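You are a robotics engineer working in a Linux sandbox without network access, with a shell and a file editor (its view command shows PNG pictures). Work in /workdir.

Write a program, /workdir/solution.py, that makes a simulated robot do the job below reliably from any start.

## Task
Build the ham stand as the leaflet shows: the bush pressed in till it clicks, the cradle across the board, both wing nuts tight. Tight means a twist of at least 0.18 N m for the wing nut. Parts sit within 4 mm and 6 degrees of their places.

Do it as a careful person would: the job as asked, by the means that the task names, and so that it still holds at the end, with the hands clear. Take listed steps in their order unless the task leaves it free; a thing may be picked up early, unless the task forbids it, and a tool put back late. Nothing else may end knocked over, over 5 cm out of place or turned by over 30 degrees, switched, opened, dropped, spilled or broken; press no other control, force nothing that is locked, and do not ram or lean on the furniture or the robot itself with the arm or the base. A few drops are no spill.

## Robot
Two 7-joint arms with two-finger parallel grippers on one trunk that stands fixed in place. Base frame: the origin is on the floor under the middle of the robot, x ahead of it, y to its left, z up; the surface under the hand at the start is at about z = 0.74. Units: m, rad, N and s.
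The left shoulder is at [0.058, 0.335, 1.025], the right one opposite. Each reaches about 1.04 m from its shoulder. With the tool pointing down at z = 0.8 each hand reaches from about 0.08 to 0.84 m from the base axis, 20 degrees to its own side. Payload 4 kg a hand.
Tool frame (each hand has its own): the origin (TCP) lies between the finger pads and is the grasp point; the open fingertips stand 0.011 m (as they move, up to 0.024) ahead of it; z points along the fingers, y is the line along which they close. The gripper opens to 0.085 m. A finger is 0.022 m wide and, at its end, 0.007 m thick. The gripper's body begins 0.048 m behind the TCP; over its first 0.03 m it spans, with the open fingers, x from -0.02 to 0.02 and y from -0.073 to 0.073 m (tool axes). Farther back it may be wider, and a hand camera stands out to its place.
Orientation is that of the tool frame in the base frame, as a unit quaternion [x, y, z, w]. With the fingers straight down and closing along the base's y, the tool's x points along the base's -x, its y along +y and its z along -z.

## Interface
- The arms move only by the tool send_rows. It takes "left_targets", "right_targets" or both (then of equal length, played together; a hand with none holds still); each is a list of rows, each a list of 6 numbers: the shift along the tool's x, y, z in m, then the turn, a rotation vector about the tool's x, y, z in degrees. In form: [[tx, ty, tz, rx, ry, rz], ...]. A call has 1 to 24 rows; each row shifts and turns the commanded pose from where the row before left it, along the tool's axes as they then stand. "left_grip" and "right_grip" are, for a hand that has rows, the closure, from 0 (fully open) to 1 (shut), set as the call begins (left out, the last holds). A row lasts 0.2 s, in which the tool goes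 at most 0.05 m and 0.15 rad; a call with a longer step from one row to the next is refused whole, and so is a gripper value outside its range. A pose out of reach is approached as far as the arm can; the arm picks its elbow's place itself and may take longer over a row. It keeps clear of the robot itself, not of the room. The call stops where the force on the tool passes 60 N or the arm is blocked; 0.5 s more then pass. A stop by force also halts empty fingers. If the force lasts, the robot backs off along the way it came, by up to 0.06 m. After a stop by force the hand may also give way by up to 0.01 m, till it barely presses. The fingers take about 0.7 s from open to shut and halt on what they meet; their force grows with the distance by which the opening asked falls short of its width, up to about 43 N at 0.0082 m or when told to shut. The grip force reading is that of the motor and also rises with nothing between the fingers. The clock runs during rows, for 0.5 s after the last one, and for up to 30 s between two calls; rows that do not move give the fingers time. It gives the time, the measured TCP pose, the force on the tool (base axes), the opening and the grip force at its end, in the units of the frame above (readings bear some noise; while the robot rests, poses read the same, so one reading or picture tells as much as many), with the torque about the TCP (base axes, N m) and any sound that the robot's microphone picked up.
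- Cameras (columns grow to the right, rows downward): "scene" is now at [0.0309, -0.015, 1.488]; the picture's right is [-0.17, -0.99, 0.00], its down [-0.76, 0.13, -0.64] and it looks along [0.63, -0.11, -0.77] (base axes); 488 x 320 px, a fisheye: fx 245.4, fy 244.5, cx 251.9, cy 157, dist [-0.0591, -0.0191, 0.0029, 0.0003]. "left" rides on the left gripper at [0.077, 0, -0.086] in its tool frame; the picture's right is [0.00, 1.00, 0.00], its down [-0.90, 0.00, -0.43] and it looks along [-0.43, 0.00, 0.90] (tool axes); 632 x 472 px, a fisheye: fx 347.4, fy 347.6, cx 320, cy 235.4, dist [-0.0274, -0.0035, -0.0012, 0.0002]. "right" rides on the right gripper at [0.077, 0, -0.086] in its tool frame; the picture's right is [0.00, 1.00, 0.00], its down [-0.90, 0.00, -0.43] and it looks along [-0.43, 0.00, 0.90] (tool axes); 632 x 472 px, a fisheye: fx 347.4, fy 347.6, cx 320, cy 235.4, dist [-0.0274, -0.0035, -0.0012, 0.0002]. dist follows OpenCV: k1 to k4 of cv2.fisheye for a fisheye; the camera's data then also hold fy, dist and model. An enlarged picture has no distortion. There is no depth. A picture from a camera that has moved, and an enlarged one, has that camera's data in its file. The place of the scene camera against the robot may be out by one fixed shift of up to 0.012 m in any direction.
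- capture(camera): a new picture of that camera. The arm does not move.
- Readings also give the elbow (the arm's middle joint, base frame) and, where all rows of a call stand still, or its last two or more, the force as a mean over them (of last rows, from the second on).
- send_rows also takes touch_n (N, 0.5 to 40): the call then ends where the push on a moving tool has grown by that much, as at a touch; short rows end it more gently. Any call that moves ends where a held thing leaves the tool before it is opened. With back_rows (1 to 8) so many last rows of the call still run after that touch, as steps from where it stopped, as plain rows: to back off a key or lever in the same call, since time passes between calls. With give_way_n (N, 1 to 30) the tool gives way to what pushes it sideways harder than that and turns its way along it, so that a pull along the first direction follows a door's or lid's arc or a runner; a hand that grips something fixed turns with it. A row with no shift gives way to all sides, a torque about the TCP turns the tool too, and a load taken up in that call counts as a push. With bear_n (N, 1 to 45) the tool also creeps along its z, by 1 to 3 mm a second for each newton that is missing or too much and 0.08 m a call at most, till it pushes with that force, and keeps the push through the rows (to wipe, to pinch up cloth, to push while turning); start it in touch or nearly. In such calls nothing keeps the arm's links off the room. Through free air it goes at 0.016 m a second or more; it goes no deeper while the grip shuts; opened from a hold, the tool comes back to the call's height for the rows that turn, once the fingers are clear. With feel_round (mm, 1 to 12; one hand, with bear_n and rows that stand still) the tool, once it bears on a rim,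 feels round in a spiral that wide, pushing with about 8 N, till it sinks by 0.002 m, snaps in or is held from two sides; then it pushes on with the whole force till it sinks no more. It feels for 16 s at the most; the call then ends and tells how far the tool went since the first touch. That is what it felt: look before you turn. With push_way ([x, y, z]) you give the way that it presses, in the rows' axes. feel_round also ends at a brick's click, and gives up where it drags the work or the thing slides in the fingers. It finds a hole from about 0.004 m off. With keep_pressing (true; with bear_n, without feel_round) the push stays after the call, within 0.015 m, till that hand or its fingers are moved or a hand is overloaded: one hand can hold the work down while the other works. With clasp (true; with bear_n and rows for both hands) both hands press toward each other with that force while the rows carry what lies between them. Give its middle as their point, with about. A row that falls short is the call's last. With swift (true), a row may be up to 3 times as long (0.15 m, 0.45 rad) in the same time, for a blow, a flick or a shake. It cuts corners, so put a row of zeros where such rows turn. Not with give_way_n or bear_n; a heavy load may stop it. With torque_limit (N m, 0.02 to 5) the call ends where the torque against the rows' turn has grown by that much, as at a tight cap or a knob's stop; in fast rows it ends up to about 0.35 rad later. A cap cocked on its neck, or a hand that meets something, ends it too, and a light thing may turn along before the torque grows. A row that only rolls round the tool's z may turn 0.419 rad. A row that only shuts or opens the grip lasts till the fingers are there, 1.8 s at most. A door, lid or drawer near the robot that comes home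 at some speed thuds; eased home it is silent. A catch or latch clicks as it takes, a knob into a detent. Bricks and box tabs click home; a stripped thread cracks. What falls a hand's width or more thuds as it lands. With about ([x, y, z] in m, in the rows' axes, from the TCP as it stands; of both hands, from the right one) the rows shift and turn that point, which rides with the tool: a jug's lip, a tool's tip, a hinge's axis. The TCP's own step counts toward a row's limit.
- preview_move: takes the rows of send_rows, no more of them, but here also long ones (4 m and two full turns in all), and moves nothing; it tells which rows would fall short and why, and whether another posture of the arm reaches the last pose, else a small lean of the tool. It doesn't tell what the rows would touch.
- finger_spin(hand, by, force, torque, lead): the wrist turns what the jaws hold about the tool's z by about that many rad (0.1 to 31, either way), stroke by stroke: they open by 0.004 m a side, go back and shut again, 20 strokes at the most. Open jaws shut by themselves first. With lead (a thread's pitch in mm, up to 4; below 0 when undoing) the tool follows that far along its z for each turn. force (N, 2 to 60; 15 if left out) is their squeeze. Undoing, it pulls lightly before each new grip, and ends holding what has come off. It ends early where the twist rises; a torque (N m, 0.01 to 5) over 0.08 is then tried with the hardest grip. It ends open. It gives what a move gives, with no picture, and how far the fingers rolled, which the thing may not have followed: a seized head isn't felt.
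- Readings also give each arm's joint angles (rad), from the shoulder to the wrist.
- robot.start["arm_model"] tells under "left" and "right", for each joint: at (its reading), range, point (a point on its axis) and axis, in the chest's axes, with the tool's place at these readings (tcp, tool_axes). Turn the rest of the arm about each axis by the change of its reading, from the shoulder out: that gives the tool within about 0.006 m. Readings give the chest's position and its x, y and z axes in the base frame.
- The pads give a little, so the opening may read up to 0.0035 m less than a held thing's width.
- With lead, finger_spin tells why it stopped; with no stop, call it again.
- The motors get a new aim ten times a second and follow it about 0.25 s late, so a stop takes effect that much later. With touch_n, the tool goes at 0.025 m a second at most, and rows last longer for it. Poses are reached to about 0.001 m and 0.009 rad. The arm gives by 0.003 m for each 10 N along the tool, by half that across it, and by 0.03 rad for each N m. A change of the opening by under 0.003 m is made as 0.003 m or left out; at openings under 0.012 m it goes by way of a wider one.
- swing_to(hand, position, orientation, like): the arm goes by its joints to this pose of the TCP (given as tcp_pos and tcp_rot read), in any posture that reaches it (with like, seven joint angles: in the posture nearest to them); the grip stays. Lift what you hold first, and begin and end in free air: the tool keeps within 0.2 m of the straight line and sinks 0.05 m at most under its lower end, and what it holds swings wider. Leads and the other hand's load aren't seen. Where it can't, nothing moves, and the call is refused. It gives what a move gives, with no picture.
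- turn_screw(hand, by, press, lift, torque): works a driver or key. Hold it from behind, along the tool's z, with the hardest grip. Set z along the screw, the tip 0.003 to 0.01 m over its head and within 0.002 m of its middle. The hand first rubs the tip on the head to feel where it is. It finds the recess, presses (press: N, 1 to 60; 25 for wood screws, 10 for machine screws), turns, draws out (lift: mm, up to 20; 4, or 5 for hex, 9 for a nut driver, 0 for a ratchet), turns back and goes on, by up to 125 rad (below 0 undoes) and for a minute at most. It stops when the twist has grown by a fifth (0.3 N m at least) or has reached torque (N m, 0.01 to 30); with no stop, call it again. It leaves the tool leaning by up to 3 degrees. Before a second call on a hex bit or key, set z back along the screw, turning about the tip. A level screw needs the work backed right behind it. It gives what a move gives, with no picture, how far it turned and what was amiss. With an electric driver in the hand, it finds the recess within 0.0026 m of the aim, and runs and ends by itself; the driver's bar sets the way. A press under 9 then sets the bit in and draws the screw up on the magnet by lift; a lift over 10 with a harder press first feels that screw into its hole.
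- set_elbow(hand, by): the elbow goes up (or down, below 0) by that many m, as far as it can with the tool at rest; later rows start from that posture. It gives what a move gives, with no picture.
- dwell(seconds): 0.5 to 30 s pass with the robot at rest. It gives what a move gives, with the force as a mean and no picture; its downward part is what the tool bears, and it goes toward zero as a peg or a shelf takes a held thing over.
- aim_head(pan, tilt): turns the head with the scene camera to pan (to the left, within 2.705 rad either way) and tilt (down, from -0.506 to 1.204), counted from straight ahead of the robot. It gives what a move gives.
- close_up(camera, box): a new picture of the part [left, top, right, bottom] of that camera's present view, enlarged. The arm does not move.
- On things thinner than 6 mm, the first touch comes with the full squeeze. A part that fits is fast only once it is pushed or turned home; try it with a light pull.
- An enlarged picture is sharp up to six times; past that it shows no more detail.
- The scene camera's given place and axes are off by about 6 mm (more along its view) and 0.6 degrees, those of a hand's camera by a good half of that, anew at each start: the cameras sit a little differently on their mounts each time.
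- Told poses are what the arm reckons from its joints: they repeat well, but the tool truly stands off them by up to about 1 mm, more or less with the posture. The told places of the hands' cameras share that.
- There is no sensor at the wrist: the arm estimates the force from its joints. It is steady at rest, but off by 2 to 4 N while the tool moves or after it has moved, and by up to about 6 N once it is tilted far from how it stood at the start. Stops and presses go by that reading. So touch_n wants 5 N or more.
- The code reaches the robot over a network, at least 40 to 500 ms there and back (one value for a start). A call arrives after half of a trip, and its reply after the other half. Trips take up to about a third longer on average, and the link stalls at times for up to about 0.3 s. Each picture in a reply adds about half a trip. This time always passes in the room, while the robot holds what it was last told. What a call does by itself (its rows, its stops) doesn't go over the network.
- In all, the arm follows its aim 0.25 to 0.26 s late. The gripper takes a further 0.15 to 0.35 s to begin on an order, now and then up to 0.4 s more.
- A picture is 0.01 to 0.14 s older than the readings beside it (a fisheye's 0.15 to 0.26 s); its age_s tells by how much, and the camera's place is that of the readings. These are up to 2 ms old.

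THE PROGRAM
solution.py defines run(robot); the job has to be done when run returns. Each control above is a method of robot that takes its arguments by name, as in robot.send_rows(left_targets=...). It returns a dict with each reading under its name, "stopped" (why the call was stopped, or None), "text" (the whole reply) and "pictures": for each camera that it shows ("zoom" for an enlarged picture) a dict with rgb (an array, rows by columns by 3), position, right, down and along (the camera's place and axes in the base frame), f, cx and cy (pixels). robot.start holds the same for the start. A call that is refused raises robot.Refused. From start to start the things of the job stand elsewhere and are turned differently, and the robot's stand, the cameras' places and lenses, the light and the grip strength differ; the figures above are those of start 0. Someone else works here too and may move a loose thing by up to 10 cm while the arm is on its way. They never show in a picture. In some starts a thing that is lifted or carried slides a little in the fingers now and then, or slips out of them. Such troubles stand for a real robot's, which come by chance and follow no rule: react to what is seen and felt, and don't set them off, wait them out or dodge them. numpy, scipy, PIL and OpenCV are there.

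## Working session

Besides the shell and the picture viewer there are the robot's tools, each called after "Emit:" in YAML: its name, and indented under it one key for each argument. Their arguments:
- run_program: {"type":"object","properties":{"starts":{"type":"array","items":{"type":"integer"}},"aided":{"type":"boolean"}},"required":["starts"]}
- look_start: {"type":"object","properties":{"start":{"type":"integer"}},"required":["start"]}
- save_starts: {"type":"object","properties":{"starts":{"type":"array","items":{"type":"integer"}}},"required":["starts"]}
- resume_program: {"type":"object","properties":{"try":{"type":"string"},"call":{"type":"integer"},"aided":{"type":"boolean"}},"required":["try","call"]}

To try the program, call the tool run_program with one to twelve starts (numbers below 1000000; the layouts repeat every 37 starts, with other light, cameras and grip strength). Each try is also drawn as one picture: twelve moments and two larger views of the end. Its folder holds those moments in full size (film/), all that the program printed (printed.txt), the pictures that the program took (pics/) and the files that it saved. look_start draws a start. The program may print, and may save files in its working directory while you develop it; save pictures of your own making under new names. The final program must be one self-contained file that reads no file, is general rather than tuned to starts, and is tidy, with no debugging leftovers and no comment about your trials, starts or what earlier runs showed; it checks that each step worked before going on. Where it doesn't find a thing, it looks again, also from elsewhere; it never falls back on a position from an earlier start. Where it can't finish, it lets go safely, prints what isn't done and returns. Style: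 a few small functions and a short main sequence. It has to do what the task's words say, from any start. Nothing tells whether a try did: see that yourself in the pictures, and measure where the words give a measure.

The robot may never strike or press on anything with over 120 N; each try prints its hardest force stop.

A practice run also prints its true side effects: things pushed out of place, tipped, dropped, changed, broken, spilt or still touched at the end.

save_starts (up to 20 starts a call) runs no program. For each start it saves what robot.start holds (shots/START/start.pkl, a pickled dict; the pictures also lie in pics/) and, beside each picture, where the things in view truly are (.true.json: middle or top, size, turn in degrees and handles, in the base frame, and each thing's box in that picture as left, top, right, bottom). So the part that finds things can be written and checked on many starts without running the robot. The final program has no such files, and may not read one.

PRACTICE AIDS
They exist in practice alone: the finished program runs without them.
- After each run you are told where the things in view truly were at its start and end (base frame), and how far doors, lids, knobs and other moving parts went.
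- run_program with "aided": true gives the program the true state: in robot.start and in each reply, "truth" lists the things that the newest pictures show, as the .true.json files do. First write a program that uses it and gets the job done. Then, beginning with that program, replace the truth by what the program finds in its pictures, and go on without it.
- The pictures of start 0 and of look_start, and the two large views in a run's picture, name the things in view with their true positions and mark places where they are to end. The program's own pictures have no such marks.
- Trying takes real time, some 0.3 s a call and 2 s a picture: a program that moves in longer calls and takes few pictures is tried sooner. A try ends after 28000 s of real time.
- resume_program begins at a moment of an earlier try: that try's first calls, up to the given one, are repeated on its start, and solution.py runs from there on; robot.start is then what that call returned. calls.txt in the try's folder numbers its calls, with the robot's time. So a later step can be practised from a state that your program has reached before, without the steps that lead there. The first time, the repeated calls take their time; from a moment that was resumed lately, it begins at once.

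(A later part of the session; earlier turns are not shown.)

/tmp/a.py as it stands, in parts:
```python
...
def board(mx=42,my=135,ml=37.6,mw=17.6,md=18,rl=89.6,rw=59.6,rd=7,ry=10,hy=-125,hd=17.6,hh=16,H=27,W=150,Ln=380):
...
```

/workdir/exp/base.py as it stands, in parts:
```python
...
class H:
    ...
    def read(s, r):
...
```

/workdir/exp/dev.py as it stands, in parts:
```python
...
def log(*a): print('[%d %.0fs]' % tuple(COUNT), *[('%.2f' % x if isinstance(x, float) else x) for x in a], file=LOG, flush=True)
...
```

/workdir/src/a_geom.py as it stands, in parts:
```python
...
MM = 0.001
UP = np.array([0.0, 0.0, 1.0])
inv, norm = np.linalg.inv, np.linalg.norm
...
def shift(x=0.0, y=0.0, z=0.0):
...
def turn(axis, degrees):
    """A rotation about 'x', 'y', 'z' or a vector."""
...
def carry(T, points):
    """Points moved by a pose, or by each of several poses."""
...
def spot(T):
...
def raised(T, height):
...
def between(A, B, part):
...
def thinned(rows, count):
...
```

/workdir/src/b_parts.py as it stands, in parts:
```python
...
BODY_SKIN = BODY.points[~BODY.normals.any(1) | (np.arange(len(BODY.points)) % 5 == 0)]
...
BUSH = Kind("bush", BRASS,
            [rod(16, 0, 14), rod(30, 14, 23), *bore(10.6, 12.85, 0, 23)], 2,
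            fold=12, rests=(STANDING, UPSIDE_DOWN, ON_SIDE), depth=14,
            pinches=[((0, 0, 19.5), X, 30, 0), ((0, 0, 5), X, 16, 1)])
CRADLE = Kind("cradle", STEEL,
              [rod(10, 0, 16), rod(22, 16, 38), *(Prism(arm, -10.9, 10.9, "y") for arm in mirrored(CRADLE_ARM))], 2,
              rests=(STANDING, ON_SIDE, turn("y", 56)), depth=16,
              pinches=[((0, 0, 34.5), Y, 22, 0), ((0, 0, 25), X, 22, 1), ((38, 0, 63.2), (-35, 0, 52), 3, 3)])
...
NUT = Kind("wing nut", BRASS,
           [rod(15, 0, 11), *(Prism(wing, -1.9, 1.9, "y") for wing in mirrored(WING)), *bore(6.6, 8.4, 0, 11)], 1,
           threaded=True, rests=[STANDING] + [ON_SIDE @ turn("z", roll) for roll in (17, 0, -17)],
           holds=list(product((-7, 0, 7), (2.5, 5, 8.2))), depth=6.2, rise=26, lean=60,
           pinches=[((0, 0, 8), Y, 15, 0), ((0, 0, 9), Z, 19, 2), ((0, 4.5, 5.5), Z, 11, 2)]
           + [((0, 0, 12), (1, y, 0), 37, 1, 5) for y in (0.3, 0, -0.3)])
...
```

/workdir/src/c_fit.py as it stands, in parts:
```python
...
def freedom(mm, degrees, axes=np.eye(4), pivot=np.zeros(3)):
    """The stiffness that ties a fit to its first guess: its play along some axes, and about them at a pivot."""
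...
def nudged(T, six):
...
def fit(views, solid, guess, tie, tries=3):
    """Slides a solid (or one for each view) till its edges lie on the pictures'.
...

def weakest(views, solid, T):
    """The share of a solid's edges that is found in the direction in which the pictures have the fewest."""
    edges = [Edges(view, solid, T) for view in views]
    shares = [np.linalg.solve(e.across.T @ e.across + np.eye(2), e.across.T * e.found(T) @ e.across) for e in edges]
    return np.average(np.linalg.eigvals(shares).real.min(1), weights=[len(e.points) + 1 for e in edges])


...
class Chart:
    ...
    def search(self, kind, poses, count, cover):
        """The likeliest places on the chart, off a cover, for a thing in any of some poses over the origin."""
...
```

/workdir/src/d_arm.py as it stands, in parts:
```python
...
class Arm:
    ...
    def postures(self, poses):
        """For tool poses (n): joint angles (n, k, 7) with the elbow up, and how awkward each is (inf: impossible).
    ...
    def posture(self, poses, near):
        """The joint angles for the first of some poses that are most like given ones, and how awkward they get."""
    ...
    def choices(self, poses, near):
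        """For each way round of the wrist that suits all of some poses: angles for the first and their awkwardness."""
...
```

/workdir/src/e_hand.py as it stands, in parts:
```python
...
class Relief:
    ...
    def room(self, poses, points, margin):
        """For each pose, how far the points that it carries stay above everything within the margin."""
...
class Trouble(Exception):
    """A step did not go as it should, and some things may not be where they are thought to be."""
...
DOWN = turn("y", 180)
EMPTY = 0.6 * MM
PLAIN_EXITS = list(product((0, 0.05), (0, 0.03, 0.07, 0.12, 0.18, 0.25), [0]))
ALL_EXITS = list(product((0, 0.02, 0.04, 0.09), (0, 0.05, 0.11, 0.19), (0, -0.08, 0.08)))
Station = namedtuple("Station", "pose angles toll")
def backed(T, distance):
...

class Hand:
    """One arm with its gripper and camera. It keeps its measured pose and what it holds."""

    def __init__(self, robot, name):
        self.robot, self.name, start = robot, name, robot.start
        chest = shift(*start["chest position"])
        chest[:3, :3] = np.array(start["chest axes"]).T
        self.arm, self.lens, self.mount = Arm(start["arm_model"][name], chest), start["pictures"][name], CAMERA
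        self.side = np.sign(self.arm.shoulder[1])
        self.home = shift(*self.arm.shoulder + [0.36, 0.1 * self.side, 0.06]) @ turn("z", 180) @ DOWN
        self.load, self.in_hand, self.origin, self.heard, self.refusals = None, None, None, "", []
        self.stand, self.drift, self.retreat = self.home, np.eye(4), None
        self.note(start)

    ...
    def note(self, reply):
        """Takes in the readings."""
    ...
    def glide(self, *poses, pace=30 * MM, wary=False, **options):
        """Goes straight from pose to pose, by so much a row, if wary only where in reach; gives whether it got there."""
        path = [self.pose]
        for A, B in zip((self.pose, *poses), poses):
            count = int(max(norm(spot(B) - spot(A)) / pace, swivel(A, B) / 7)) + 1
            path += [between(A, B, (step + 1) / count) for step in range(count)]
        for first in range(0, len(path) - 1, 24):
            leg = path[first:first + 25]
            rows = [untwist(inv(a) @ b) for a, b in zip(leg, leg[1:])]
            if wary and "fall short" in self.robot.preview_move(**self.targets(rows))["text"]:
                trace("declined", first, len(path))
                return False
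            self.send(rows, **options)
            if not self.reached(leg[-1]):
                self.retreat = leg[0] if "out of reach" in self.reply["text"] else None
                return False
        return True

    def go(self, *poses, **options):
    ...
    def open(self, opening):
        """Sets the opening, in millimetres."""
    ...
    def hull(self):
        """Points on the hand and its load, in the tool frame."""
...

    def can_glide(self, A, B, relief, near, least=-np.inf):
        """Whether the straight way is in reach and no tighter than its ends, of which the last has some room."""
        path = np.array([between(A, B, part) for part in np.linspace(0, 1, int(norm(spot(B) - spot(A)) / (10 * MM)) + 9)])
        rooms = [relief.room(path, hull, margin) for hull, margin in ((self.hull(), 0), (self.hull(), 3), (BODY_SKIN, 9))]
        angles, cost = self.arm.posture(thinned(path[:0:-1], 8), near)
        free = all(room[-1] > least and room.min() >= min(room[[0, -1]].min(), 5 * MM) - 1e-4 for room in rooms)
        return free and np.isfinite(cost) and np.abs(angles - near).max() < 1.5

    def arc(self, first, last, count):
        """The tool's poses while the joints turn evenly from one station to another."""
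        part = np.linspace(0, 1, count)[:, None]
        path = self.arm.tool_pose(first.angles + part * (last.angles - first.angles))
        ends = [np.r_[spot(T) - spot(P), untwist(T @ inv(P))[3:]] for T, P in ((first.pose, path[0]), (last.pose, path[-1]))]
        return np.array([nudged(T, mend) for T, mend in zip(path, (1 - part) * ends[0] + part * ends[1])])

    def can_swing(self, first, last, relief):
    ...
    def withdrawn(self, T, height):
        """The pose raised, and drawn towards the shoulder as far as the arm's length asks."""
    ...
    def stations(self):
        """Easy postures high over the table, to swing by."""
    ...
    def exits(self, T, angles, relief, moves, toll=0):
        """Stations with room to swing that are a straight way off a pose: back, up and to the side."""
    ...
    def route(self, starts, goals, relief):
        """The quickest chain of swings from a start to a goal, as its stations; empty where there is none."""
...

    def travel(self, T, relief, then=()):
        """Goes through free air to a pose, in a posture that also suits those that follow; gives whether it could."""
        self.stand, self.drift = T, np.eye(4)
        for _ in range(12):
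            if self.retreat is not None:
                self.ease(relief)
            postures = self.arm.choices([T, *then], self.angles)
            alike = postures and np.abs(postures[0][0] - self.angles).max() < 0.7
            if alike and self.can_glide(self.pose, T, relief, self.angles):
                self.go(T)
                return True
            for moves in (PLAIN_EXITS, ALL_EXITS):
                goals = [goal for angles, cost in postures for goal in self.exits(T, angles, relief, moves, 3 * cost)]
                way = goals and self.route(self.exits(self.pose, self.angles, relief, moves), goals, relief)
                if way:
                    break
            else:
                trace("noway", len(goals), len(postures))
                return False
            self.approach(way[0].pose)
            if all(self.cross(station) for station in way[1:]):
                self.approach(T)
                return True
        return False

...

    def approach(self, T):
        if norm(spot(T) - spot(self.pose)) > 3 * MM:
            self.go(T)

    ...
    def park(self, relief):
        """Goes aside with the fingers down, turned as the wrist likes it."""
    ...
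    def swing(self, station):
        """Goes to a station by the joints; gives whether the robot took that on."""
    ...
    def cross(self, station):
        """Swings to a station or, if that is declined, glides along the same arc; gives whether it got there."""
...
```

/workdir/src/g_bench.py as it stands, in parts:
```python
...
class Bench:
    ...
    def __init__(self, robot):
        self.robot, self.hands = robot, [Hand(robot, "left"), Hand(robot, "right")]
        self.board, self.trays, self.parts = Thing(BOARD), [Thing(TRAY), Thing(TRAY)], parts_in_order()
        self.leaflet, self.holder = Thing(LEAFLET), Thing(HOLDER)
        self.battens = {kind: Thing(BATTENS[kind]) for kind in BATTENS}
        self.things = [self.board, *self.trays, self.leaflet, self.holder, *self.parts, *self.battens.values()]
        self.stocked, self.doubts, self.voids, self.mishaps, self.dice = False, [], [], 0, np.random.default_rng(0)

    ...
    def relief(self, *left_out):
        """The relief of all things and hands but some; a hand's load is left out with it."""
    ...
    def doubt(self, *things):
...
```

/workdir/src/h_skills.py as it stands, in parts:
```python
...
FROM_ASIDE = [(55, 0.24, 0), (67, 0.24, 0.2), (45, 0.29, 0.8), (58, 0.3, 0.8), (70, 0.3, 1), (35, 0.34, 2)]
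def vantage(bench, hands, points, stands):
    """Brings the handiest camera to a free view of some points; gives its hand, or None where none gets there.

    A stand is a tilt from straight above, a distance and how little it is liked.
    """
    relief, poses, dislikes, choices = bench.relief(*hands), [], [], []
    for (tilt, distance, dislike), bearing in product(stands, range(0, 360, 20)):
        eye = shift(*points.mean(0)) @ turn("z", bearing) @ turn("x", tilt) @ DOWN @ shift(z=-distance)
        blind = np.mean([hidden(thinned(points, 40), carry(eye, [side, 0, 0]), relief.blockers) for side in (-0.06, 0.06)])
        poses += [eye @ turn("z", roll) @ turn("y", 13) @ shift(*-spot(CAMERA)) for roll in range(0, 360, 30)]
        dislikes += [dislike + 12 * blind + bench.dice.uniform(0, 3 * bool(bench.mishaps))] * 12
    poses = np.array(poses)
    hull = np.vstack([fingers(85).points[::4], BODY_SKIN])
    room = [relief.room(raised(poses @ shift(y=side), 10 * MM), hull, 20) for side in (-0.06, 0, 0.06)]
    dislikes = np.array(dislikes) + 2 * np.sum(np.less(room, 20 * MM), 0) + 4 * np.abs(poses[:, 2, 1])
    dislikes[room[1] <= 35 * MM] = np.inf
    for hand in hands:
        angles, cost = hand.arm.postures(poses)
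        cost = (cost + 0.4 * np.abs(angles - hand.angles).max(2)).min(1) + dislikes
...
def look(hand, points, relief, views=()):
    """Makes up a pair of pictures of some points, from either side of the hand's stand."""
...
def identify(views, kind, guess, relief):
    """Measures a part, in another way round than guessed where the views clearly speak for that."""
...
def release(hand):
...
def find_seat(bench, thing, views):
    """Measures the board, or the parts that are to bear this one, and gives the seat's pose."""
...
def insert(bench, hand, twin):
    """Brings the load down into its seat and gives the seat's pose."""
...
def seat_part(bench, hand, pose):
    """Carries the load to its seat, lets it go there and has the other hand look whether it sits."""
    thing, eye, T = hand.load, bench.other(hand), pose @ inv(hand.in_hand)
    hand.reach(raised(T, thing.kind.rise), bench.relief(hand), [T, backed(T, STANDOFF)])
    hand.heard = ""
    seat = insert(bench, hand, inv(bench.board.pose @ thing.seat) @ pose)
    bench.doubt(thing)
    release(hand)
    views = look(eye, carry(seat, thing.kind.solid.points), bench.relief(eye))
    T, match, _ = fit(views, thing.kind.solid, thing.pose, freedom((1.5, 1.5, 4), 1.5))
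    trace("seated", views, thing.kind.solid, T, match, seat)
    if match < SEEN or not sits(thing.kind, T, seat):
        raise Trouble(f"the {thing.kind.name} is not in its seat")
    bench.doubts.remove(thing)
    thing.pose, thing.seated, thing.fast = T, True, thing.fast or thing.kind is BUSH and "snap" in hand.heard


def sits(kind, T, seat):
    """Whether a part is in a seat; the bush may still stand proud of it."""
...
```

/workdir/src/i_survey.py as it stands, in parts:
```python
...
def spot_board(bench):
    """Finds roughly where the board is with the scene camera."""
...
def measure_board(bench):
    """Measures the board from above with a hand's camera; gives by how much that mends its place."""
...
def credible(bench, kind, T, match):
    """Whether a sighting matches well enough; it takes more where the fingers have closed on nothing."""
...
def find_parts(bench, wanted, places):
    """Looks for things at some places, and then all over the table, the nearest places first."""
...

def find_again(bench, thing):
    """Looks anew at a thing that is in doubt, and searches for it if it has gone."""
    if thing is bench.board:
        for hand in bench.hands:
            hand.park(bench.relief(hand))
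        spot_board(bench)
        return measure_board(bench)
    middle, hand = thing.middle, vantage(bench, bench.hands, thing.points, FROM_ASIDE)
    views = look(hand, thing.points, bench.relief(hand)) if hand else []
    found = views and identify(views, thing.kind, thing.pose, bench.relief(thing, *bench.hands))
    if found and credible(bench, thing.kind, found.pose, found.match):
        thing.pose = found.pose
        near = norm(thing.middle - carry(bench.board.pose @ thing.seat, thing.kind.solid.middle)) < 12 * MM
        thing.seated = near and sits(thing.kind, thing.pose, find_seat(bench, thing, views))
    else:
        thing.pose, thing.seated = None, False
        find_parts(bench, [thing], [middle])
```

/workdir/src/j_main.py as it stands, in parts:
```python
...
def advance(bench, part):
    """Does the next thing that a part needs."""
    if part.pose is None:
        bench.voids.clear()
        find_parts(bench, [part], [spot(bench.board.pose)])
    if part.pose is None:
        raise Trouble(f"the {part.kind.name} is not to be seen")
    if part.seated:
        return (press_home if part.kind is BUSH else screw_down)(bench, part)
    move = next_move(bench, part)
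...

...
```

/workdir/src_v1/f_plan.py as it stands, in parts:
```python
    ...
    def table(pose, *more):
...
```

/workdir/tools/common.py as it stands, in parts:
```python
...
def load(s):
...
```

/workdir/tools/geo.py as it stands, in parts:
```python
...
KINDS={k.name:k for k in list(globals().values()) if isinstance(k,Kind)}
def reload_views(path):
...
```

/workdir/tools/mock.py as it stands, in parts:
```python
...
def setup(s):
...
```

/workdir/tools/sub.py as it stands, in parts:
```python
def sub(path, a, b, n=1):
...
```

View /workdir/view/a.png

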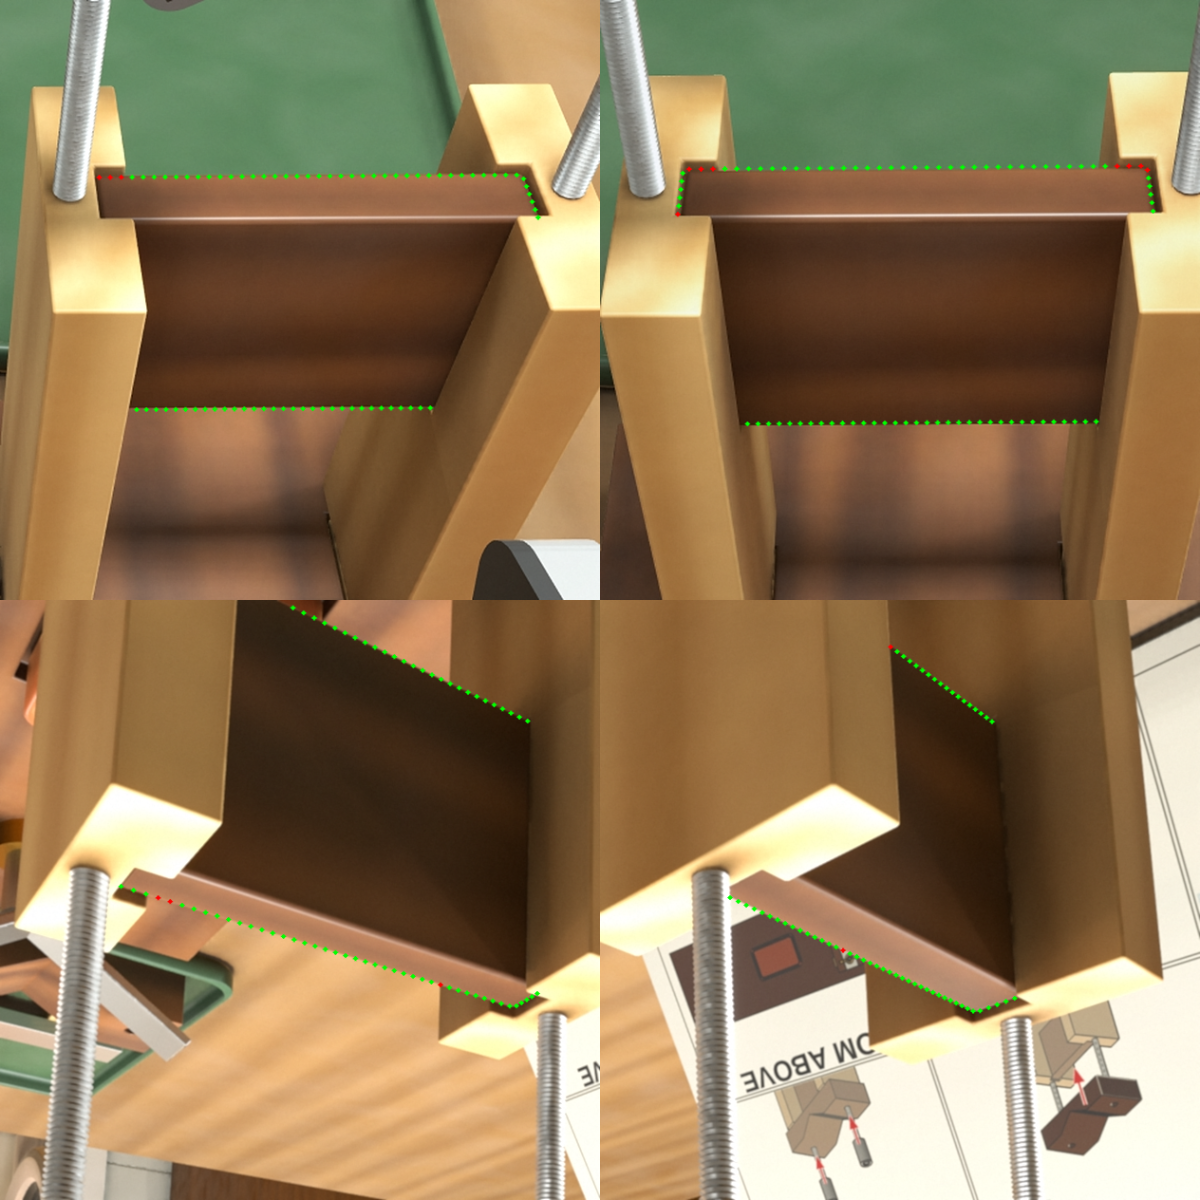

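```bash
cd /workdir && cat > /tmp/n23.py <<'E'
import sys; sys.argv=['x']
exec(open('tools/mock.py').read().split("if __name__")[0])
b=setup(23); now=pickle.load(open('runs/051_start23/now.pkl','rb'))
for h in b.hands: h.note(now)
far=max(b.parts[3:5],key=lambda p:p.pose[1,3])
if far is not b.parts[3]: b.parts[3].pose,b.parts[4].pose=b.parts[4].pose,b.parts[3].pose
for p in b.parts[:4]: p.pose=b.board.pose@p.seat; p.seated=p.fast=True
h=b.hands[0]; rel=b.relief(h); q=h.angles
print(q,spot(h.pose),h.pose[:3,:3])
a,c=h.arm.postures(h.pose[None]); print(np.c_[a[0],c[0]])
print('room',rel.room(h.pose[None],h.hull(),20)/MM, [rel.room(h.pose[None],h.hull(),m)/MM for m in (0,3,9)])
for mv in PLAIN_EXITS+ALL_EXITS:
    back,up,aside=mv; P=shift(y=aside)@h.withdrawn(backed(h.pose,back),up)
    path=np.array([between(h.pose,P,t) for t in np.linspace(0,1,12)])
    an,co=h.arm.posture(thinned(path[:0:-1],8),q)
    print(mv,'room %.0f'%(rel.room(P[None],h.hull(),20)[0]/MM),h.can_glide(h.pose,P,rel,q),an,co)
print(sum(h.can_swing(h.here,s,rel) for s in h.stations))
E
python3 /tmp/n23.py; timeout 400 python3 tools/mock.py 23 24
```

```text
[ 0.773  1.431  0.311  2.241 -0.703 -1.773 -0.569] [0.605 0.203 0.82 ] [[ 0.    -0.003  1.   ]
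 [ 0.    -1.    -0.003]
 [ 1.     0.     0.   ]]
[[-0.109  1.606 -0.654  2.234 -3.006  2.189 -2.404    inf]
 [ 0.172  1.452 -0.345  2.234  2.9    2.165 -2.929    inf]
 [ 0.491  1.396  0.     2.234  2.6    1.998  2.898    inf]
 [ 0.81   1.452  0.345  2.234  2.418  1.741  2.536    inf]
 [ 1.092  1.606  0.654  2.234  2.339  1.441  2.226    inf]
 [-0.109  1.606 -0.654  2.234  0.135 -2.189  0.737    inf]
 [ 0.172  1.452 -0.345  2.234 -0.242 -2.165  0.213    inf]
 [ 0.491  1.396  0.     2.234 -0.542 -1.998 -0.244    inf]
 [ 0.81   1.452  0.345  2.234 -0.723 -1.741 -0.606    inf]
 [ 1.092  1.606  0.654  2.234 -0.803 -1.441 -0.916    inf]]
room [33.19] [array([33.2], dtype=float32), array([33.2], dtype=float32), array([33.2], dtype=float32)]
(0, 0, 0) room 33 False [ 0.81   1.452  0.345  2.234 -0.723 -1.741 -0.606] inf
(0, 0.03, 0) room 63 False [ 0.817  1.374  0.369  2.289 -0.69  -1.723 -0.597] inf
(0, 0.07, 0) room 103 False [ 0.828  1.262  0.407  2.353 -0.64  -1.686 -0.573] inf
(0, 0.12, 0) room 153 False [ 0.852  1.11   0.467  2.414 -0.569 -1.613 -0.525] inf
(0, 0.18, 0) room 213 False [ 0.902  0.911  0.562  2.452 -0.48  -1.479 -0.446] inf
(0, 0.25, 0) room 283 False [ 1.019  0.678  0.726  2.443 -0.391 -1.258 -0.337] inf
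(0.05, 0, 0) room 33 False [ 0.917  1.522  0.318  2.339 -0.867 -1.798 -0.744] inf
(0.05, 0.03, 0) room 63 False [ 0.92   1.445  0.343  2.401 -0.833 -1.789 -0.736] inf
(0.05, 0.07, 0) room 103 False [ 0.926  1.332  0.382  2.473 -0.776 -1.765 -0.709] inf
(0.05, 0.12, 0) room 153 False [ 0.943  1.17   0.444  2.543 -0.69  -1.708 -0.646] inf
(0.05, 0.18, 0) room 213 False [ 0.988  0.944  0.545  2.588 -0.576 -1.579 -0.53 ] inf
(0.05, 0.25, 0) room 283 False [ 0.596  0.545  0.     2.578 -0.593 -1.556  0.011] inf
(0, 0, 0) room 33 False [ 0.81   1.452  0.345  2.234 -0.723 -1.741 -0.606] inf
(0, 0, -0.08) room 20 True [ 1.033  1.402  0.367  2.112 -0.881 -1.499 -0.5  ] 1.6138613855523083
(0, 0, 0.08) room 9 False [ 0.513  1.493  0.328  2.301 -0.505 -1.999 -0.592] inf
(0, 0.05, 0) room 83 False [ 0.822  1.319  0.387  2.323 -0.666 -1.707 -0.586] inf
(0, 0.05, -0.08) room 70 False [ 0.719  1.208  0.     2.193 -0.733 -1.766 -0.172] inf
(0, 0.05, 0.08) room 59 False [ 0.521  1.36   0.372  2.397 -0.444 -1.969 -0.579] inf
(0, 0.11, 0) room 143 False [ 0.846  1.141  0.453  2.403 -0.583 -1.631 -0.536] inf
(0, 0.11, -0.08) room 130 False [ 0.719  1.032  0.     2.265 -0.722 -1.687 -0.101] inf
(0, 0.11, 0.08) room 119 False [ 0.541  1.177  0.44   2.484 -0.347 -1.889 -0.541] inf
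(0, 0.19, 0) room 223 False [ 0.914  0.877  0.581  2.454 -0.465 -1.451 -0.431] inf
(0, 0.19, -0.08) room 210 False [ 0.719  0.779  0.     2.308 -0.717 -1.53   0.036] inf
(0, 0.19, 0.08) room 199 False [ 0.607  0.891  0.573  2.54  -0.199 -1.679 -0.466] inf
(0.02, 0, 0) room 33 False [ 0.849  1.477  0.334  2.278 -0.776 -1.769 -0.657] inf
(0.02, 0, -0.08) room 28 True [ 1.079  1.416  0.36   2.152 -0.926 -1.512 -0.537] 1.6418456998583855
(0.02, 0, 0.08) room 9 False [ 0.531  1.529  0.315  2.348 -0.558 -2.06  -0.643] inf
(0.02, 0.05, 0) room 83 False [ 0.859  1.344  0.378  2.371 -0.717 -1.741 -0.637] inf
(0.02, 0.05, -0.08) room 78 False [ 0.763  1.221  0.     2.236 -0.785 -1.797 -0.22 ] inf
(0.02, 0.05, 0.08) room 59 False [ 0.536  1.398  0.359  2.448 -0.495 -2.038 -0.629] inf
(0.02, 0.11, 0) room 143 False [ 0.88   1.163  0.445  2.456 -0.628 -1.671 -0.58 ] inf
(0.02, 0.11, -0.08) room 138 False [ 0.763  1.04   0.     2.31  -0.771 -1.721 -0.144] inf
(0.02, 0.11, 0.08) room 119 False [ 0.55   1.212  0.428  2.542 -0.388 -1.966 -0.583] inf
(0.02, 0.19, 0) room 223 False [ 0.947  0.885  0.577  2.51  -0.498 -1.492 -0.457] inf
(0.02, 0.19, -0.08) room 218 False [ 0.763  0.778  0.     2.355 -0.76  -1.565  0.006] inf
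(0.02, 0.19, 0.08) room 199 False [ 0.612  0.908  0.564  2.604 -0.219 -1.752 -0.486] inf
(0.04, 0, 0) room 33 False [ 0.893  1.506  0.323  2.319 -0.835 -1.791 -0.714] inf
(0.04, 0, -0.08) room 28 False [ 0.811  1.374  0.     2.19  -0.854 -1.858 -0.314] inf
(0.04, 0, 0.08) room 10 False [ 0.551  1.571  0.3    2.393 -0.623 -2.118 -0.705] inf
(0.04, 0.05, 0) room 83 False [ 0.9    1.374  0.367  2.416 -0.774 -1.768 -0.694] inf
(0.04, 0.05, -0.08) room 78 False [ 0.811  1.235  0.     2.276 -0.843 -1.823 -0.273] inf
(0.04, 0.05, 0.08) room 60 False [ 0.553  1.444  0.344  2.499 -0.558 -2.106 -0.693] inf
(0.04, 0.11, 0) room 143 False [ 0.918  1.189  0.435  2.506 -0.68  -1.707 -0.632] inf
(0.04, 0.11, -0.08) room 138 False [ 0.811  1.051  0.     2.353 -0.826 -1.751 -0.191] inf
(0.04, 0.11, 0.08) room 120 False [ 0.561  1.258  0.414  2.6   -0.442 -2.047 -0.639] inf
(0.04, 0.19, 0) room 223 False [ 0.982  0.896  0.57   2.564 -0.537 -1.531 -0.489] inf
(0.04, 0.19, -0.08) room 218 False [ 0.811  0.778  0.     2.4   -0.809 -1.597 -0.026] inf
(0.04, 0.19, 0.08) room 200 False [ 0.614  0.935  0.551  2.668 -0.245 -1.834 -0.513] inf
(0.09, 0, 0) room 33 False [ 1.034  1.592  0.294  2.411 -1.008 -1.797 -0.877] inf
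(0.09, 0, -0.08) room 33 False [ 0.955  1.419  0.     2.272 -1.026 -1.878 -0.462] inf
(0.09, 0, 0.08) room 27 False [ 0.627  1.703  0.257  2.493 -0.849 -2.231 -0.927] inf
(0.09, 0.05, 0) room 83 False [ 1.034  1.466  0.337  2.52  -0.947 -1.793 -0.866] inf
(0.09, 0.05, -0.08) room 83 False [ 0.955  1.279  0.     2.364 -1.013 -1.853 -0.42 ] inf
(0.09, 0.05, 0.08) room 77 False [ 0.617  1.597  0.301  2.615 -0.8   -2.253 -0.94 ] inf
(0.09, 0.11, 0) room 143 False [ 1.038  1.281  0.407  2.625 -0.842 -1.763 -0.8  ] inf
(0.09, 0.11, -0.08) room 143 False [ 0.955  1.087  0.     2.449 -0.99  -1.795 -0.326] inf
(0.09, 0.11, 0.08) room 137 False [ 0.6    1.431  0.371  2.742 -0.672 -2.257 -0.889] inf
(0.09, 0.19, 0) room 223 False [ 1.087  0.95   0.544  2.696 -0.663 -1.617 -0.599] inf
(0.09, 0.19, -0.08) room 223 False [ 0.955  0.79   0.     2.502 -0.958 -1.657 -0.122] inf
(0.09, 0.19, 0.08) room 217 False [ 0.605  1.071  0.5    2.838 -0.365 -2.101 -0.648] inf
0
start 23 [0.625 0.07  0.767]
  total 1016 s, cpu 50
start 24 [0.725 0.12  0.767]
  total 888 s, cpu 31
```

```bash
cd /workdir && python3 - <<'E'
import sys,re; sys.path.insert(0,'tools')
from sub import sub
s=open('src/e_hand.py').read()
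a=s.index('    def can_glide(self'); b=s.index('    def arc(self')
s=s[:a]+'''    def is_free(self, path, relief, least):
        """Whether a path is no tighter than its ends, of which the last has some room."""
        rooms = [relief.room(path, hull, margin) for hull, margin in ((self.hull(), 0), (self.hull(), 3), (BODY_SKIN, 9))]
        return all(room[-1] > least and room.min() >= min(room[[0, -1]].min(), 5 * MM) - 1e-4 for room in rooms)

    def can_glide(self, A, B, relief, near, least=-np.inf):
        """Whether the straight way is free, and in reach in about the posture that the arm has."""
        path = straight(A, B)
        angles, cost = self.arm.posture(thinned(path[:0:-1], 8), near)
        return np.isfinite(cost) and np.abs(angles - near).max() < 1.5 and self.is_free(path, relief, least)

'''+s[b:]
a=s.index('    def travel(self'); b=s.index('    def approach(self')
s=s[:a]+'''    def way_to(self, T, postures, relief):
        """The stations that lead to a pose in one of some postures; empty where there are none."""
        for moves in (PLAIN_EXITS, ALL_EXITS):
            goals = [goal for angles, cost in postures for goal in self.exits(T, angles, relief, moves, 3 * cost)]
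            way = goals and self.route(self.exits(self.pose, self.angles, relief, moves), goals, relief)
            if way:
                break
        return way

    def travel(self, T, relief, then=()):
        """Goes through free air to a pose, in a posture that also suits those that follow; gives whether it could."""
        self.stand, self.drift = T, np.eye(4)
        for _ in range(12):
            if self.cramped:
                self.ease(relief)
            postures = self.arm.choices([T, *then], self.angles)
            alike = postures and np.abs(postures[0][0] - self.angles).max() < 0.7
            if alike and self.can_glide(self.pose, T, relief, self.angles):
                self.go(T)
                return True
            way = self.way_to(T, postures, relief)
            if way:
                self.approach(way[0].pose)
                if all(self.cross(station) for station in way[1:]):
                    self.approach(T)
                    return True
            elif not (self.cornered(relief) and self.wriggle(relief)):
                trace("noway", len(postures))
                break
        return False

    def cornered(self, relief):
        """Whether no route leads to the easy stations."""
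        return not self.route(self.exits(self.pose, self.angles, relief, ALL_EXITS), self.stations, relief)

    def wriggle(self, relief):
        """Glides to some pose nearby that has more room and suits the arm better; gives whether it found one."""
        poses = np.array([nudged(self.pose, six) for six in DICE.uniform(-1, 1, (600, 6)) * np.repeat([0.12, 0.6], 3)])
        angles, cost = self.arm.postures(poses)
        cost = (cost + np.abs(angles - self.angles).max(2)).min(1) - 20 * np.minimum(relief.room(poses, self.hull(), 20), 0.15)
        trace("wriggle", self.name, self.angles, spot(self.pose), np.sort(cost)[:3])
        return any(self.is_free(straight(self.pose, T), relief, 6 * MM) and self.glide(T, wary=True, touch_n=12)
                   for T in poses[np.argsort(cost)[:100]])

    def ease(self, relief):
        """Frees an arm that has fallen short: swings it to an easier posture, or else wriggles."""
        poses = [self.withdrawn(self.pose, up) for up in (0, 0.05, 0.1)]
        easy = [Station(T, angles, 0) for T in poses for angles, _ in self.arm.choices([T], self.angles)]
        trace("ease", self.name, self.angles, spot(self.pose), len(easy))
        if not any(self.can_swing(self.here, station, relief) and self.swing(station) for station in easy):
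            self.wriggle(relief)
        self.cramped = False

'''+s[b:]
s=s.replace('self.stand, self.drift, self.retreat = self.home, np.eye(4), None','self.stand, self.drift, self.cramped = self.home, np.eye(4), False')
s=s.replace('self.retreat = leg[0] if "out of reach" in self.reply["text"] else None','self.cramped = "out of reach" in self.reply["text"]')
s=s.replace('''class Hand:
''','''def straight(A, B):
    """Some poses on the straight way from one to another."""
    return np.array([between(A, B, part) for part in np.linspace(0, 1, int(norm(spot(B) - spot(A)) / (10 * MM)) + 9)])


class Hand:
''')
s=s.replace('''EMPTY = 0.6 * MM
''','''EMPTY = 0.6 * MM
DICE = np.random.default_rng(0)
''')
open('src/e_hand.py','w').write(s)
for f in ('f_plan','h_skills'):
    t=open('src/%s.py'%f).read().replace('bench.dice','DICE'); open('src/%s.py'%f,'w').write(t)
sub('src/g_bench.py','self.stocked, self.doubts, self.voids, self.mishaps, self.dice = False, [], [], 0, np.random.default_rng(0)','self.stocked, self.doubts, self.voids, self.mishaps = False, [], [], 0')

sub('src/h_skills.py','''    hand.heard = ""
    seat = insert(bench, hand, inv(bench.board.pose @ thing.seat) @ pose)
    bench.doubt(thing)
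    release(hand)
    views = look(eye, carry(seat, thing.kind.solid.points), bench.relief(eye))
    T, match, _ = fit(views, thing.kind.solid, thing.pose, freedom((1.5, 1.5, 4), 1.5))
''','''    hand.heard = ""
    seat = insert(bench, hand, inv(bench.board.pose @ thing.seat) @ pose)
    bench.doubt(thing)
    release(hand)
    thing.fast |= thing.kind is BUSH and "snap" in hand.heard
    views = look(eye, carry(seat, thing.kind.solid.points), bench.relief(eye))
    T, match, _ = best_fit(views, thing.kind.solid, (thing.pose, seat), freedom((1.5, 1.5, 4), 1.5))
''')
sub('src/h_skills.py','''    thing.pose, thing.seated, thing.fast = T, True, thing.fast or thing.kind is BUSH and "snap" in hand.heard
''','''    thing.pose, thing.seated = T, True
''')
sub('src/c_fit.py','''def weakest(''','''def best_fit(views, solid, guesses, tie):
    return max((fit(views, solid, guess, tie) for guess in guesses), key=lambda found: found.evidence)


def weakest(''')
s=open('src/i_survey.py').read()
a=s.index('def find_again(')
s=s[:a]+'''def side_views(bench, points):
    hand = vantage(bench, bench.hands, points, FROM_ASIDE)
    return look(hand, points, bench.relief(hand)) if hand else []


def note_place(bench, thing, T, views):
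    """Notes where some views show a part, and whether that is in its seat."""
    thing.pose = T
    near = norm(thing.middle - carry(bench.board.pose @ thing.seat, thing.kind.solid.middle)) < 12 * MM
    thing.seated = near and sits(thing.kind, T, find_seat(bench, thing, views))


def fit_to_seat(views, kind, seat):
    """Fits a part that is in a seat, or has stuck on its way down into it."""
    tie = freedom(3, (1.5, 1.5, 50 if kind in (CRADLE, NUT) else 1.5))
    return best_fit(views, kind.solid, [raised(seat, height) for height in np.arange(0, kind.depth, 10 * MM)], tie)


def look_in_seat(bench, thing):
    """Looks whether a lost part has fallen into its seat, keeping clear of it as if it had."""
    kind, seat = thing.kind, bench.board.pose @ thing.seat
    thing.pose = seat
    try:
        views = side_views(bench, np.vstack([thing.points, thing.points + kind.depth / 2 * UP]))
    finally:
        thing.pose = None
    found = views and fit_to_seat(views, kind, seat)
    trace("inseat", views, kind.solid, *found[:2], seat) if found else None
    if found and found.match > 0.75:
        note_place(bench, thing, found.pose, views)


def find_again(bench, thing):
    """Looks anew at a thing that is in doubt, and searches for it if it has gone."""
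    if thing is bench.board:
        for hand in bench.hands:
            hand.park(bench.relief(hand))
        spot_board(bench)
        return measure_board(bench)
    middle, views = thing.middle, side_views(bench, thing.points)
    found = views and identify(views, thing.kind, thing.pose, bench.relief(thing, *bench.hands))
    if found and credible(bench, thing.kind, found.pose, found.match):
        return note_place(bench, thing, found.pose, views)
    thing.pose, thing.seated = None, False
    if norm((middle - spot(bench.board.pose @ thing.seat))[:2]) < 40 * MM:
        look_in_seat(bench, thing)
    find_parts(bench, [thing], [middle])


def search_all(bench, thing):
    """Searches for a lost part in its seat and all over the table."""
    bench.voids.clear()
    look_in_seat(bench, thing)
    find_parts(bench, [thing], [spot(bench.board.pose)])
    if thing.pose is None:
        bench.mishaps += 2
        raise Trouble(f"the {thing.kind.name} is not to be seen")
'''
open('src/i_survey.py','w').write(s)
sub('src/j_main.py','''    if part.pose is None:
        bench.voids.clear()
        find_parts(bench, [part], [spot(bench.board.pose)])
    if part.pose is None:
        raise Trouble(f"the {part.kind.name} is not to be seen")
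    if part.seated:''','''    if part.pose is None:
        return search_all(bench, part)
    if part.seated:''')
E
cat > /tmp/seat.py <<'E'
exec(open('tools/geo.py').read())
import re,os
def trace(*a): pass
out=[]
runs=[d for d in sorted(glob.glob('runs/04[0-7]*')) if os.path.exists(d+'/log.txt') and os.path.exists(d+'/v100.pkl')][int(sys.argv[1])::2]
for d in runs:
    L=[re.search(r'(v\d+) (\w+) ([a-z ]+?) match (\S+)',l) for l in open(d+'/log.txt')]; L=[m.groups() for m in L if m]
    for i,(v,tag,name,match) in enumerate(L):
        if tag!='seated': continue
        kind=KINDS[name]; dd,vs=reload_views('%s/%s.pkl'%(d,v)); seat=dd['guess']
        off=shift(*DICE.normal(0,1.5*MM,3))@seat@turn('z',DICE.uniform(-90,90) if kind is NUT else 0)
        t=fit_to_seat(vs,kind,off)
        d2,v2=reload_views('%s/%s.pkl'%(d,L[i-1][0]))
        for x in v2: x.blockers=[(s,T if s is not kind.solid or norm((spot(T)-spot(seat))[:2])>.02 else shift(0,0,5)@T) for s,T in x.blockers]
        e=best_fit(v2,kind.solid,[raised(off,h) for h in np.arange(0,min(kind.depth,kind.rise-kind.solid.high[2]*0.6),10*MM)] or [off],freedom(3,(1.5,1.5,50 if kind in (CRADLE,NUT) else 1.5)))
        out.append((name,t.match,norm(spot(t.pose)-spot(dd['T']))/MM,e.match,(e.pose[2,3]-seat[2,3])/MM))
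pickle.dump(out,open('/tmp/seat%s.pkl'%sys.argv[1],'wb'))
E
(python3 /tmp/seat.py 0 & python3 /tmp/seat.py 1; wait) 2>&1 | tail; python3 - <<'E'
import pickle,numpy as np
np.set_printoptions(precision=2,suppress=True,linewidth=200)
R=pickle.load(open('/tmp/seat0.pkl','rb'))+pickle.load(open('/tmp/seat1.pkl','rb'))
for n in sorted({r[0] for r in R}):
    a=np.array([r[1:] for r in R if r[0]==n]); k=np.argsort(-a[:,2])[:5]
    print(n,len(a),'true',np.sort(a[:,0])[:5],'err',np.sort(a[:,1])[-2:],'| empty',a[k,2],'z',a[k,3].round())
E
```

```text
bar 11 true [0.88 0.89 0.91 0.93 0.93] err [0.07 0.08] | empty [0.61 0.43 0.42 0.41 0.37] z [19. 13. 14. 14. 16.]
brace 11 true [0.92 0.92 0.92 0.93 0.95] err [2.89 3.66] | empty [0.59 0.59 0.58 0.57 0.56] z [62. 64. 63. 62. 60.]
bush 11 true [0.93 0.95 0.96 0.96 0.96] err [0.06 0.07] | empty [0.41 0.41 0.4  0.33 0.33] z [24. 23. 23. 17. 10.]
cradle 11 true [0.87 0.87 0.89 0.92 0.92] err [0.09 0.15] | empty [0.31 0.29 0.29 0.26 0.26] z [8. 5. 8. 3. 2.]
dish 11 true [0.82 0.84 0.87 0.88 0.88] err [0.17 0.44] | empty [0.59 0.59 0.57 0.56 0.56] z [ 5.  4.  5. -2.  5.]
saddle 11 true [0.84 0.85 0.85 0.88 0.88] err [0.1 0.1] | empty [0.37 0.36 0.36 0.36 0.33] z [71. 33.  7. 33. 26.]
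sleeve 22 true [0.81 0.81 0.83 0.84 0.85] err [0.13 0.14] | empty [0.48 0.47 0.46 0.44 0.43] z [18. 19. 51. 21. 18.]
upright 22 true [0.79 0.79 0.81 0.82 0.82] err [0.33 1.09] | empty [0.72 0.71 0.7  0.69 0.68] z [8. 1. 7. 6. 0.]
wing nut 22 true [0.49 0.54 0.56 0.58 0.58] err [0.28 0.4 ] | empty [0.46 0.41 0.38 0.37 0.37] z [-3. -4. -9. -6. -2.]
```

```bash
cd /workdir; ls; wc -l src/*.py; cat tools/mock.py
```

```text
__pycache__
exp
final_037.py
final_042.py
final_050.py
pics
runs
shots
solution.py
src
src_bak32
src_bak34
src_bak39
src_bak43
src_v1
src_v2
start0
tools
view
   216 src/a_geom.py
   177 src/b_parts.py
   270 src/c_fit.py
    85 src/d_arm.py
   377 src/e_hand.py
   118 src/f_plan.py
    57 src/g_bench.py
   440 src/h_skills.py
   191 src/i_survey.py
    88 src/j_main.py
     7 src/z_run.py
  2026 total
"""dev: runs the planning side on a perfect kinematic robot. mock.py [-v] starts..."""
exec(open('/workdir/tools/geo.py').read()); exec(open('/workdir/tools/truth.py').read())
import traceback
VERB = '-v' in sys.argv; CLOCK = [0.0]; NOTES = []
def trace(tag, *a):
    if tag in ('plan', 'noway', 'TROUBLE', 'SHORT', 'WEAK') or VERB and tag in ('vantage', 'route'):
        NOTES.append(tag + ' ' + ' '.join(('%.1f' % x if isinstance(x, float) else str(x)) for x in a))
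class R: Refused = KeyError
def six(T): return 0
def _place(self, pose, angles=None):
    if angles is None:
        q, c = self.arm.postures(pose[None]); d = np.abs(q[0] - self.angles).sum(1); angles = q[0, d.argmin()]
        if norm(spot(self.arm.tool_pose(angles[None])[0]) - spot(pose)) > 0.02 or np.any(angles < self.arm.limits[:, 0]) or np.any(angles > self.arm.limits[:, 1]):
            trace('SHORT', self.name, np.round(angles, 2))
    self.force = 0; self.pose, self.angles, self.reply = pose, angles, dict(stopped=None, text='')
    if self.load: self.load.pose = self.pose @ self.in_hand
def _send(self, rows, **o):
    for r in rows: _place(self, self.pose @ twist(r))
    CLOCK[0] += 0.8 + 0.2 * len(rows)
    if 'bear_n' in o: self.heard += 'snap'
    self.force = 0
def _swing(self, st):
    CLOCK[0] += 1.6 + 3 * np.abs(st.angles - self.angles).max(); _place(self, st.pose, st.angles); return True
WIDTH = [0]
def _open(self, opening):
    self.width = (opening or WIDTH[0]) * MM; WIDTH[0] = 0 if not opening else WIDTH[0]; CLOCK[0] += 1
class V:
    def __init__(s, pose, blockers): s.pose, s.blockers = pose, list(blockers)
def _view(self, points, blockers=(), widest=330):
    CLOCK[0] += 1.2; return V(self.pose @ self.mount, [(self.fingers, self.pose), (PALM, self.pose), *blockers])
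Hand.send, Hand.swing, Hand.open, Hand.view, Hand.settle = _send, _swing, _open, _view, lambda self: None
def fit(views, solid, guess, tie, tries=0):
    n = []
    for v in views:
        p, _ = solid.seen_from(carry(inv(guess), spot(v.pose))); p = carry(guess, p)
        others = [(s, T) for s, T in v.blockers if s is not solid or norm(spot(T) - spot(guess)) > solid.size / 4]
        n.append((~hidden(p, spot(v.pose), others)).sum() / len(p))
    name = [k for k in KINDS if KINDS[k].solid is solid][0]
    if min(n) < 0.09 and tries < 6: trace('WEAK', name, np.round(n, 2))
    return Fit(guess, 0.9, 50)
def measure(views, kind, guess, relief):
    if len(views) < 2: trace('WEAK', kind.name, 'one view')
    return fit(views, kind.solid, guess, None)
_pick = pick
def pick(bench, move):
    WIDTH[0] = move.thing.kind.grips[1][move.grip]; return _pick(bench, move)
def identify(views, kind, guess, relief): return measure(views, kind, guess, relief)
def screw_down(bench, nut):
    hand, midway = upright_over(bench, carry(nut.pose, FORK_DEPTH * UP), FORK)
    bench.make_way(hand); hand.open(FORK)
    hand.reach(backed(midway, LIFT), bench.relief(hand), [midway @ turn("z", roll) for roll in np.linspace(-STROKE, STROKE, 11)])
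    if angle(midway[:3, 2], -UP) > 13: trace('WEAK', 'fork', hand.name, angle(midway[:3, 2], -UP))
    nut.fast = True
FLOOR = [0]
_peck, _set_down = peck, set_down
def peck(hand, seat, tries): FLOOR[0] = seat[2, 3]; return _peck(hand, seat, tries)
def set_down(bench, hand, pose): FLOOR[0] = pose[2, 3]; return _set_down(bench, hand, pose)
def lower(hand, level, force, pace=0):
    hand.glide(raised(hand.pose, max(level, FLOOR[0]) - hand.load.pose[2, 3])); return hand.load.pose[2, 3] - level
def find_parts(*a): raise RuntimeError('lost')
if 'screw_on' not in globals():
    def screw_on(*a): pass
def setup(s):
    st, ts = load(s); r = R(); r.start = st; bench = Bench(r)
    for k, p in truth_things(ts):
        [t for t in bench.things if t.kind is k and t.pose is None][0].pose = p
    x, y = spot(bench.board.pose)[:2]
    bench.leaflet.pose = shift(x + 0.28, y, TABLE)
    return bench
def play(s, change=None):
    bench = setup(s); CLOCK[0] = 0; t0 = time.time(); print('start', s, spot(bench.board.pose), flush=True)
    if change: change(bench)
    for hand in bench.hands: hand.park(bench.relief(hand))
    for thing in bench.parts:
        NOTES.clear(); t1, c1 = time.time(), CLOCK[0]
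        try:
            if thing.pose is None: raise RuntimeError('not in truth')
            for _ in range(6):
                if not thing.done: advance(bench, thing)
            bad = not thing.done
        except Exception as e:
            NOTES.append('FAIL %r' % e); bad = True
            if VERB: traceback.print_exc(limit=-3)
        if bad:
            for h in bench.hands: h.load = None; _place(h, h.home, h.arm.posture([h.home], h.angles)[0])
            thing.pose, thing.seated, thing.fast = bench.board.pose @ thing.seat, True, True
        if VERB or bad or any(not n.startswith('plan') for n in NOTES) or len(NOTES) > 2:
            print('  %-8s %3.0fs cpu %.0f |' % (thing.kind.name, CLOCK[0] - c1, time.time() - t1), ' | '.join(NOTES).replace('plan ' + thing.kind.name, ''), flush=True)
    print('  total %.0f s, cpu %.0f' % (CLOCK[0], time.time() - t0))
if __name__ == '__main__':
    for s in [int(a) for a in sys.argv[1:] if a != '-v']: play(s)
```

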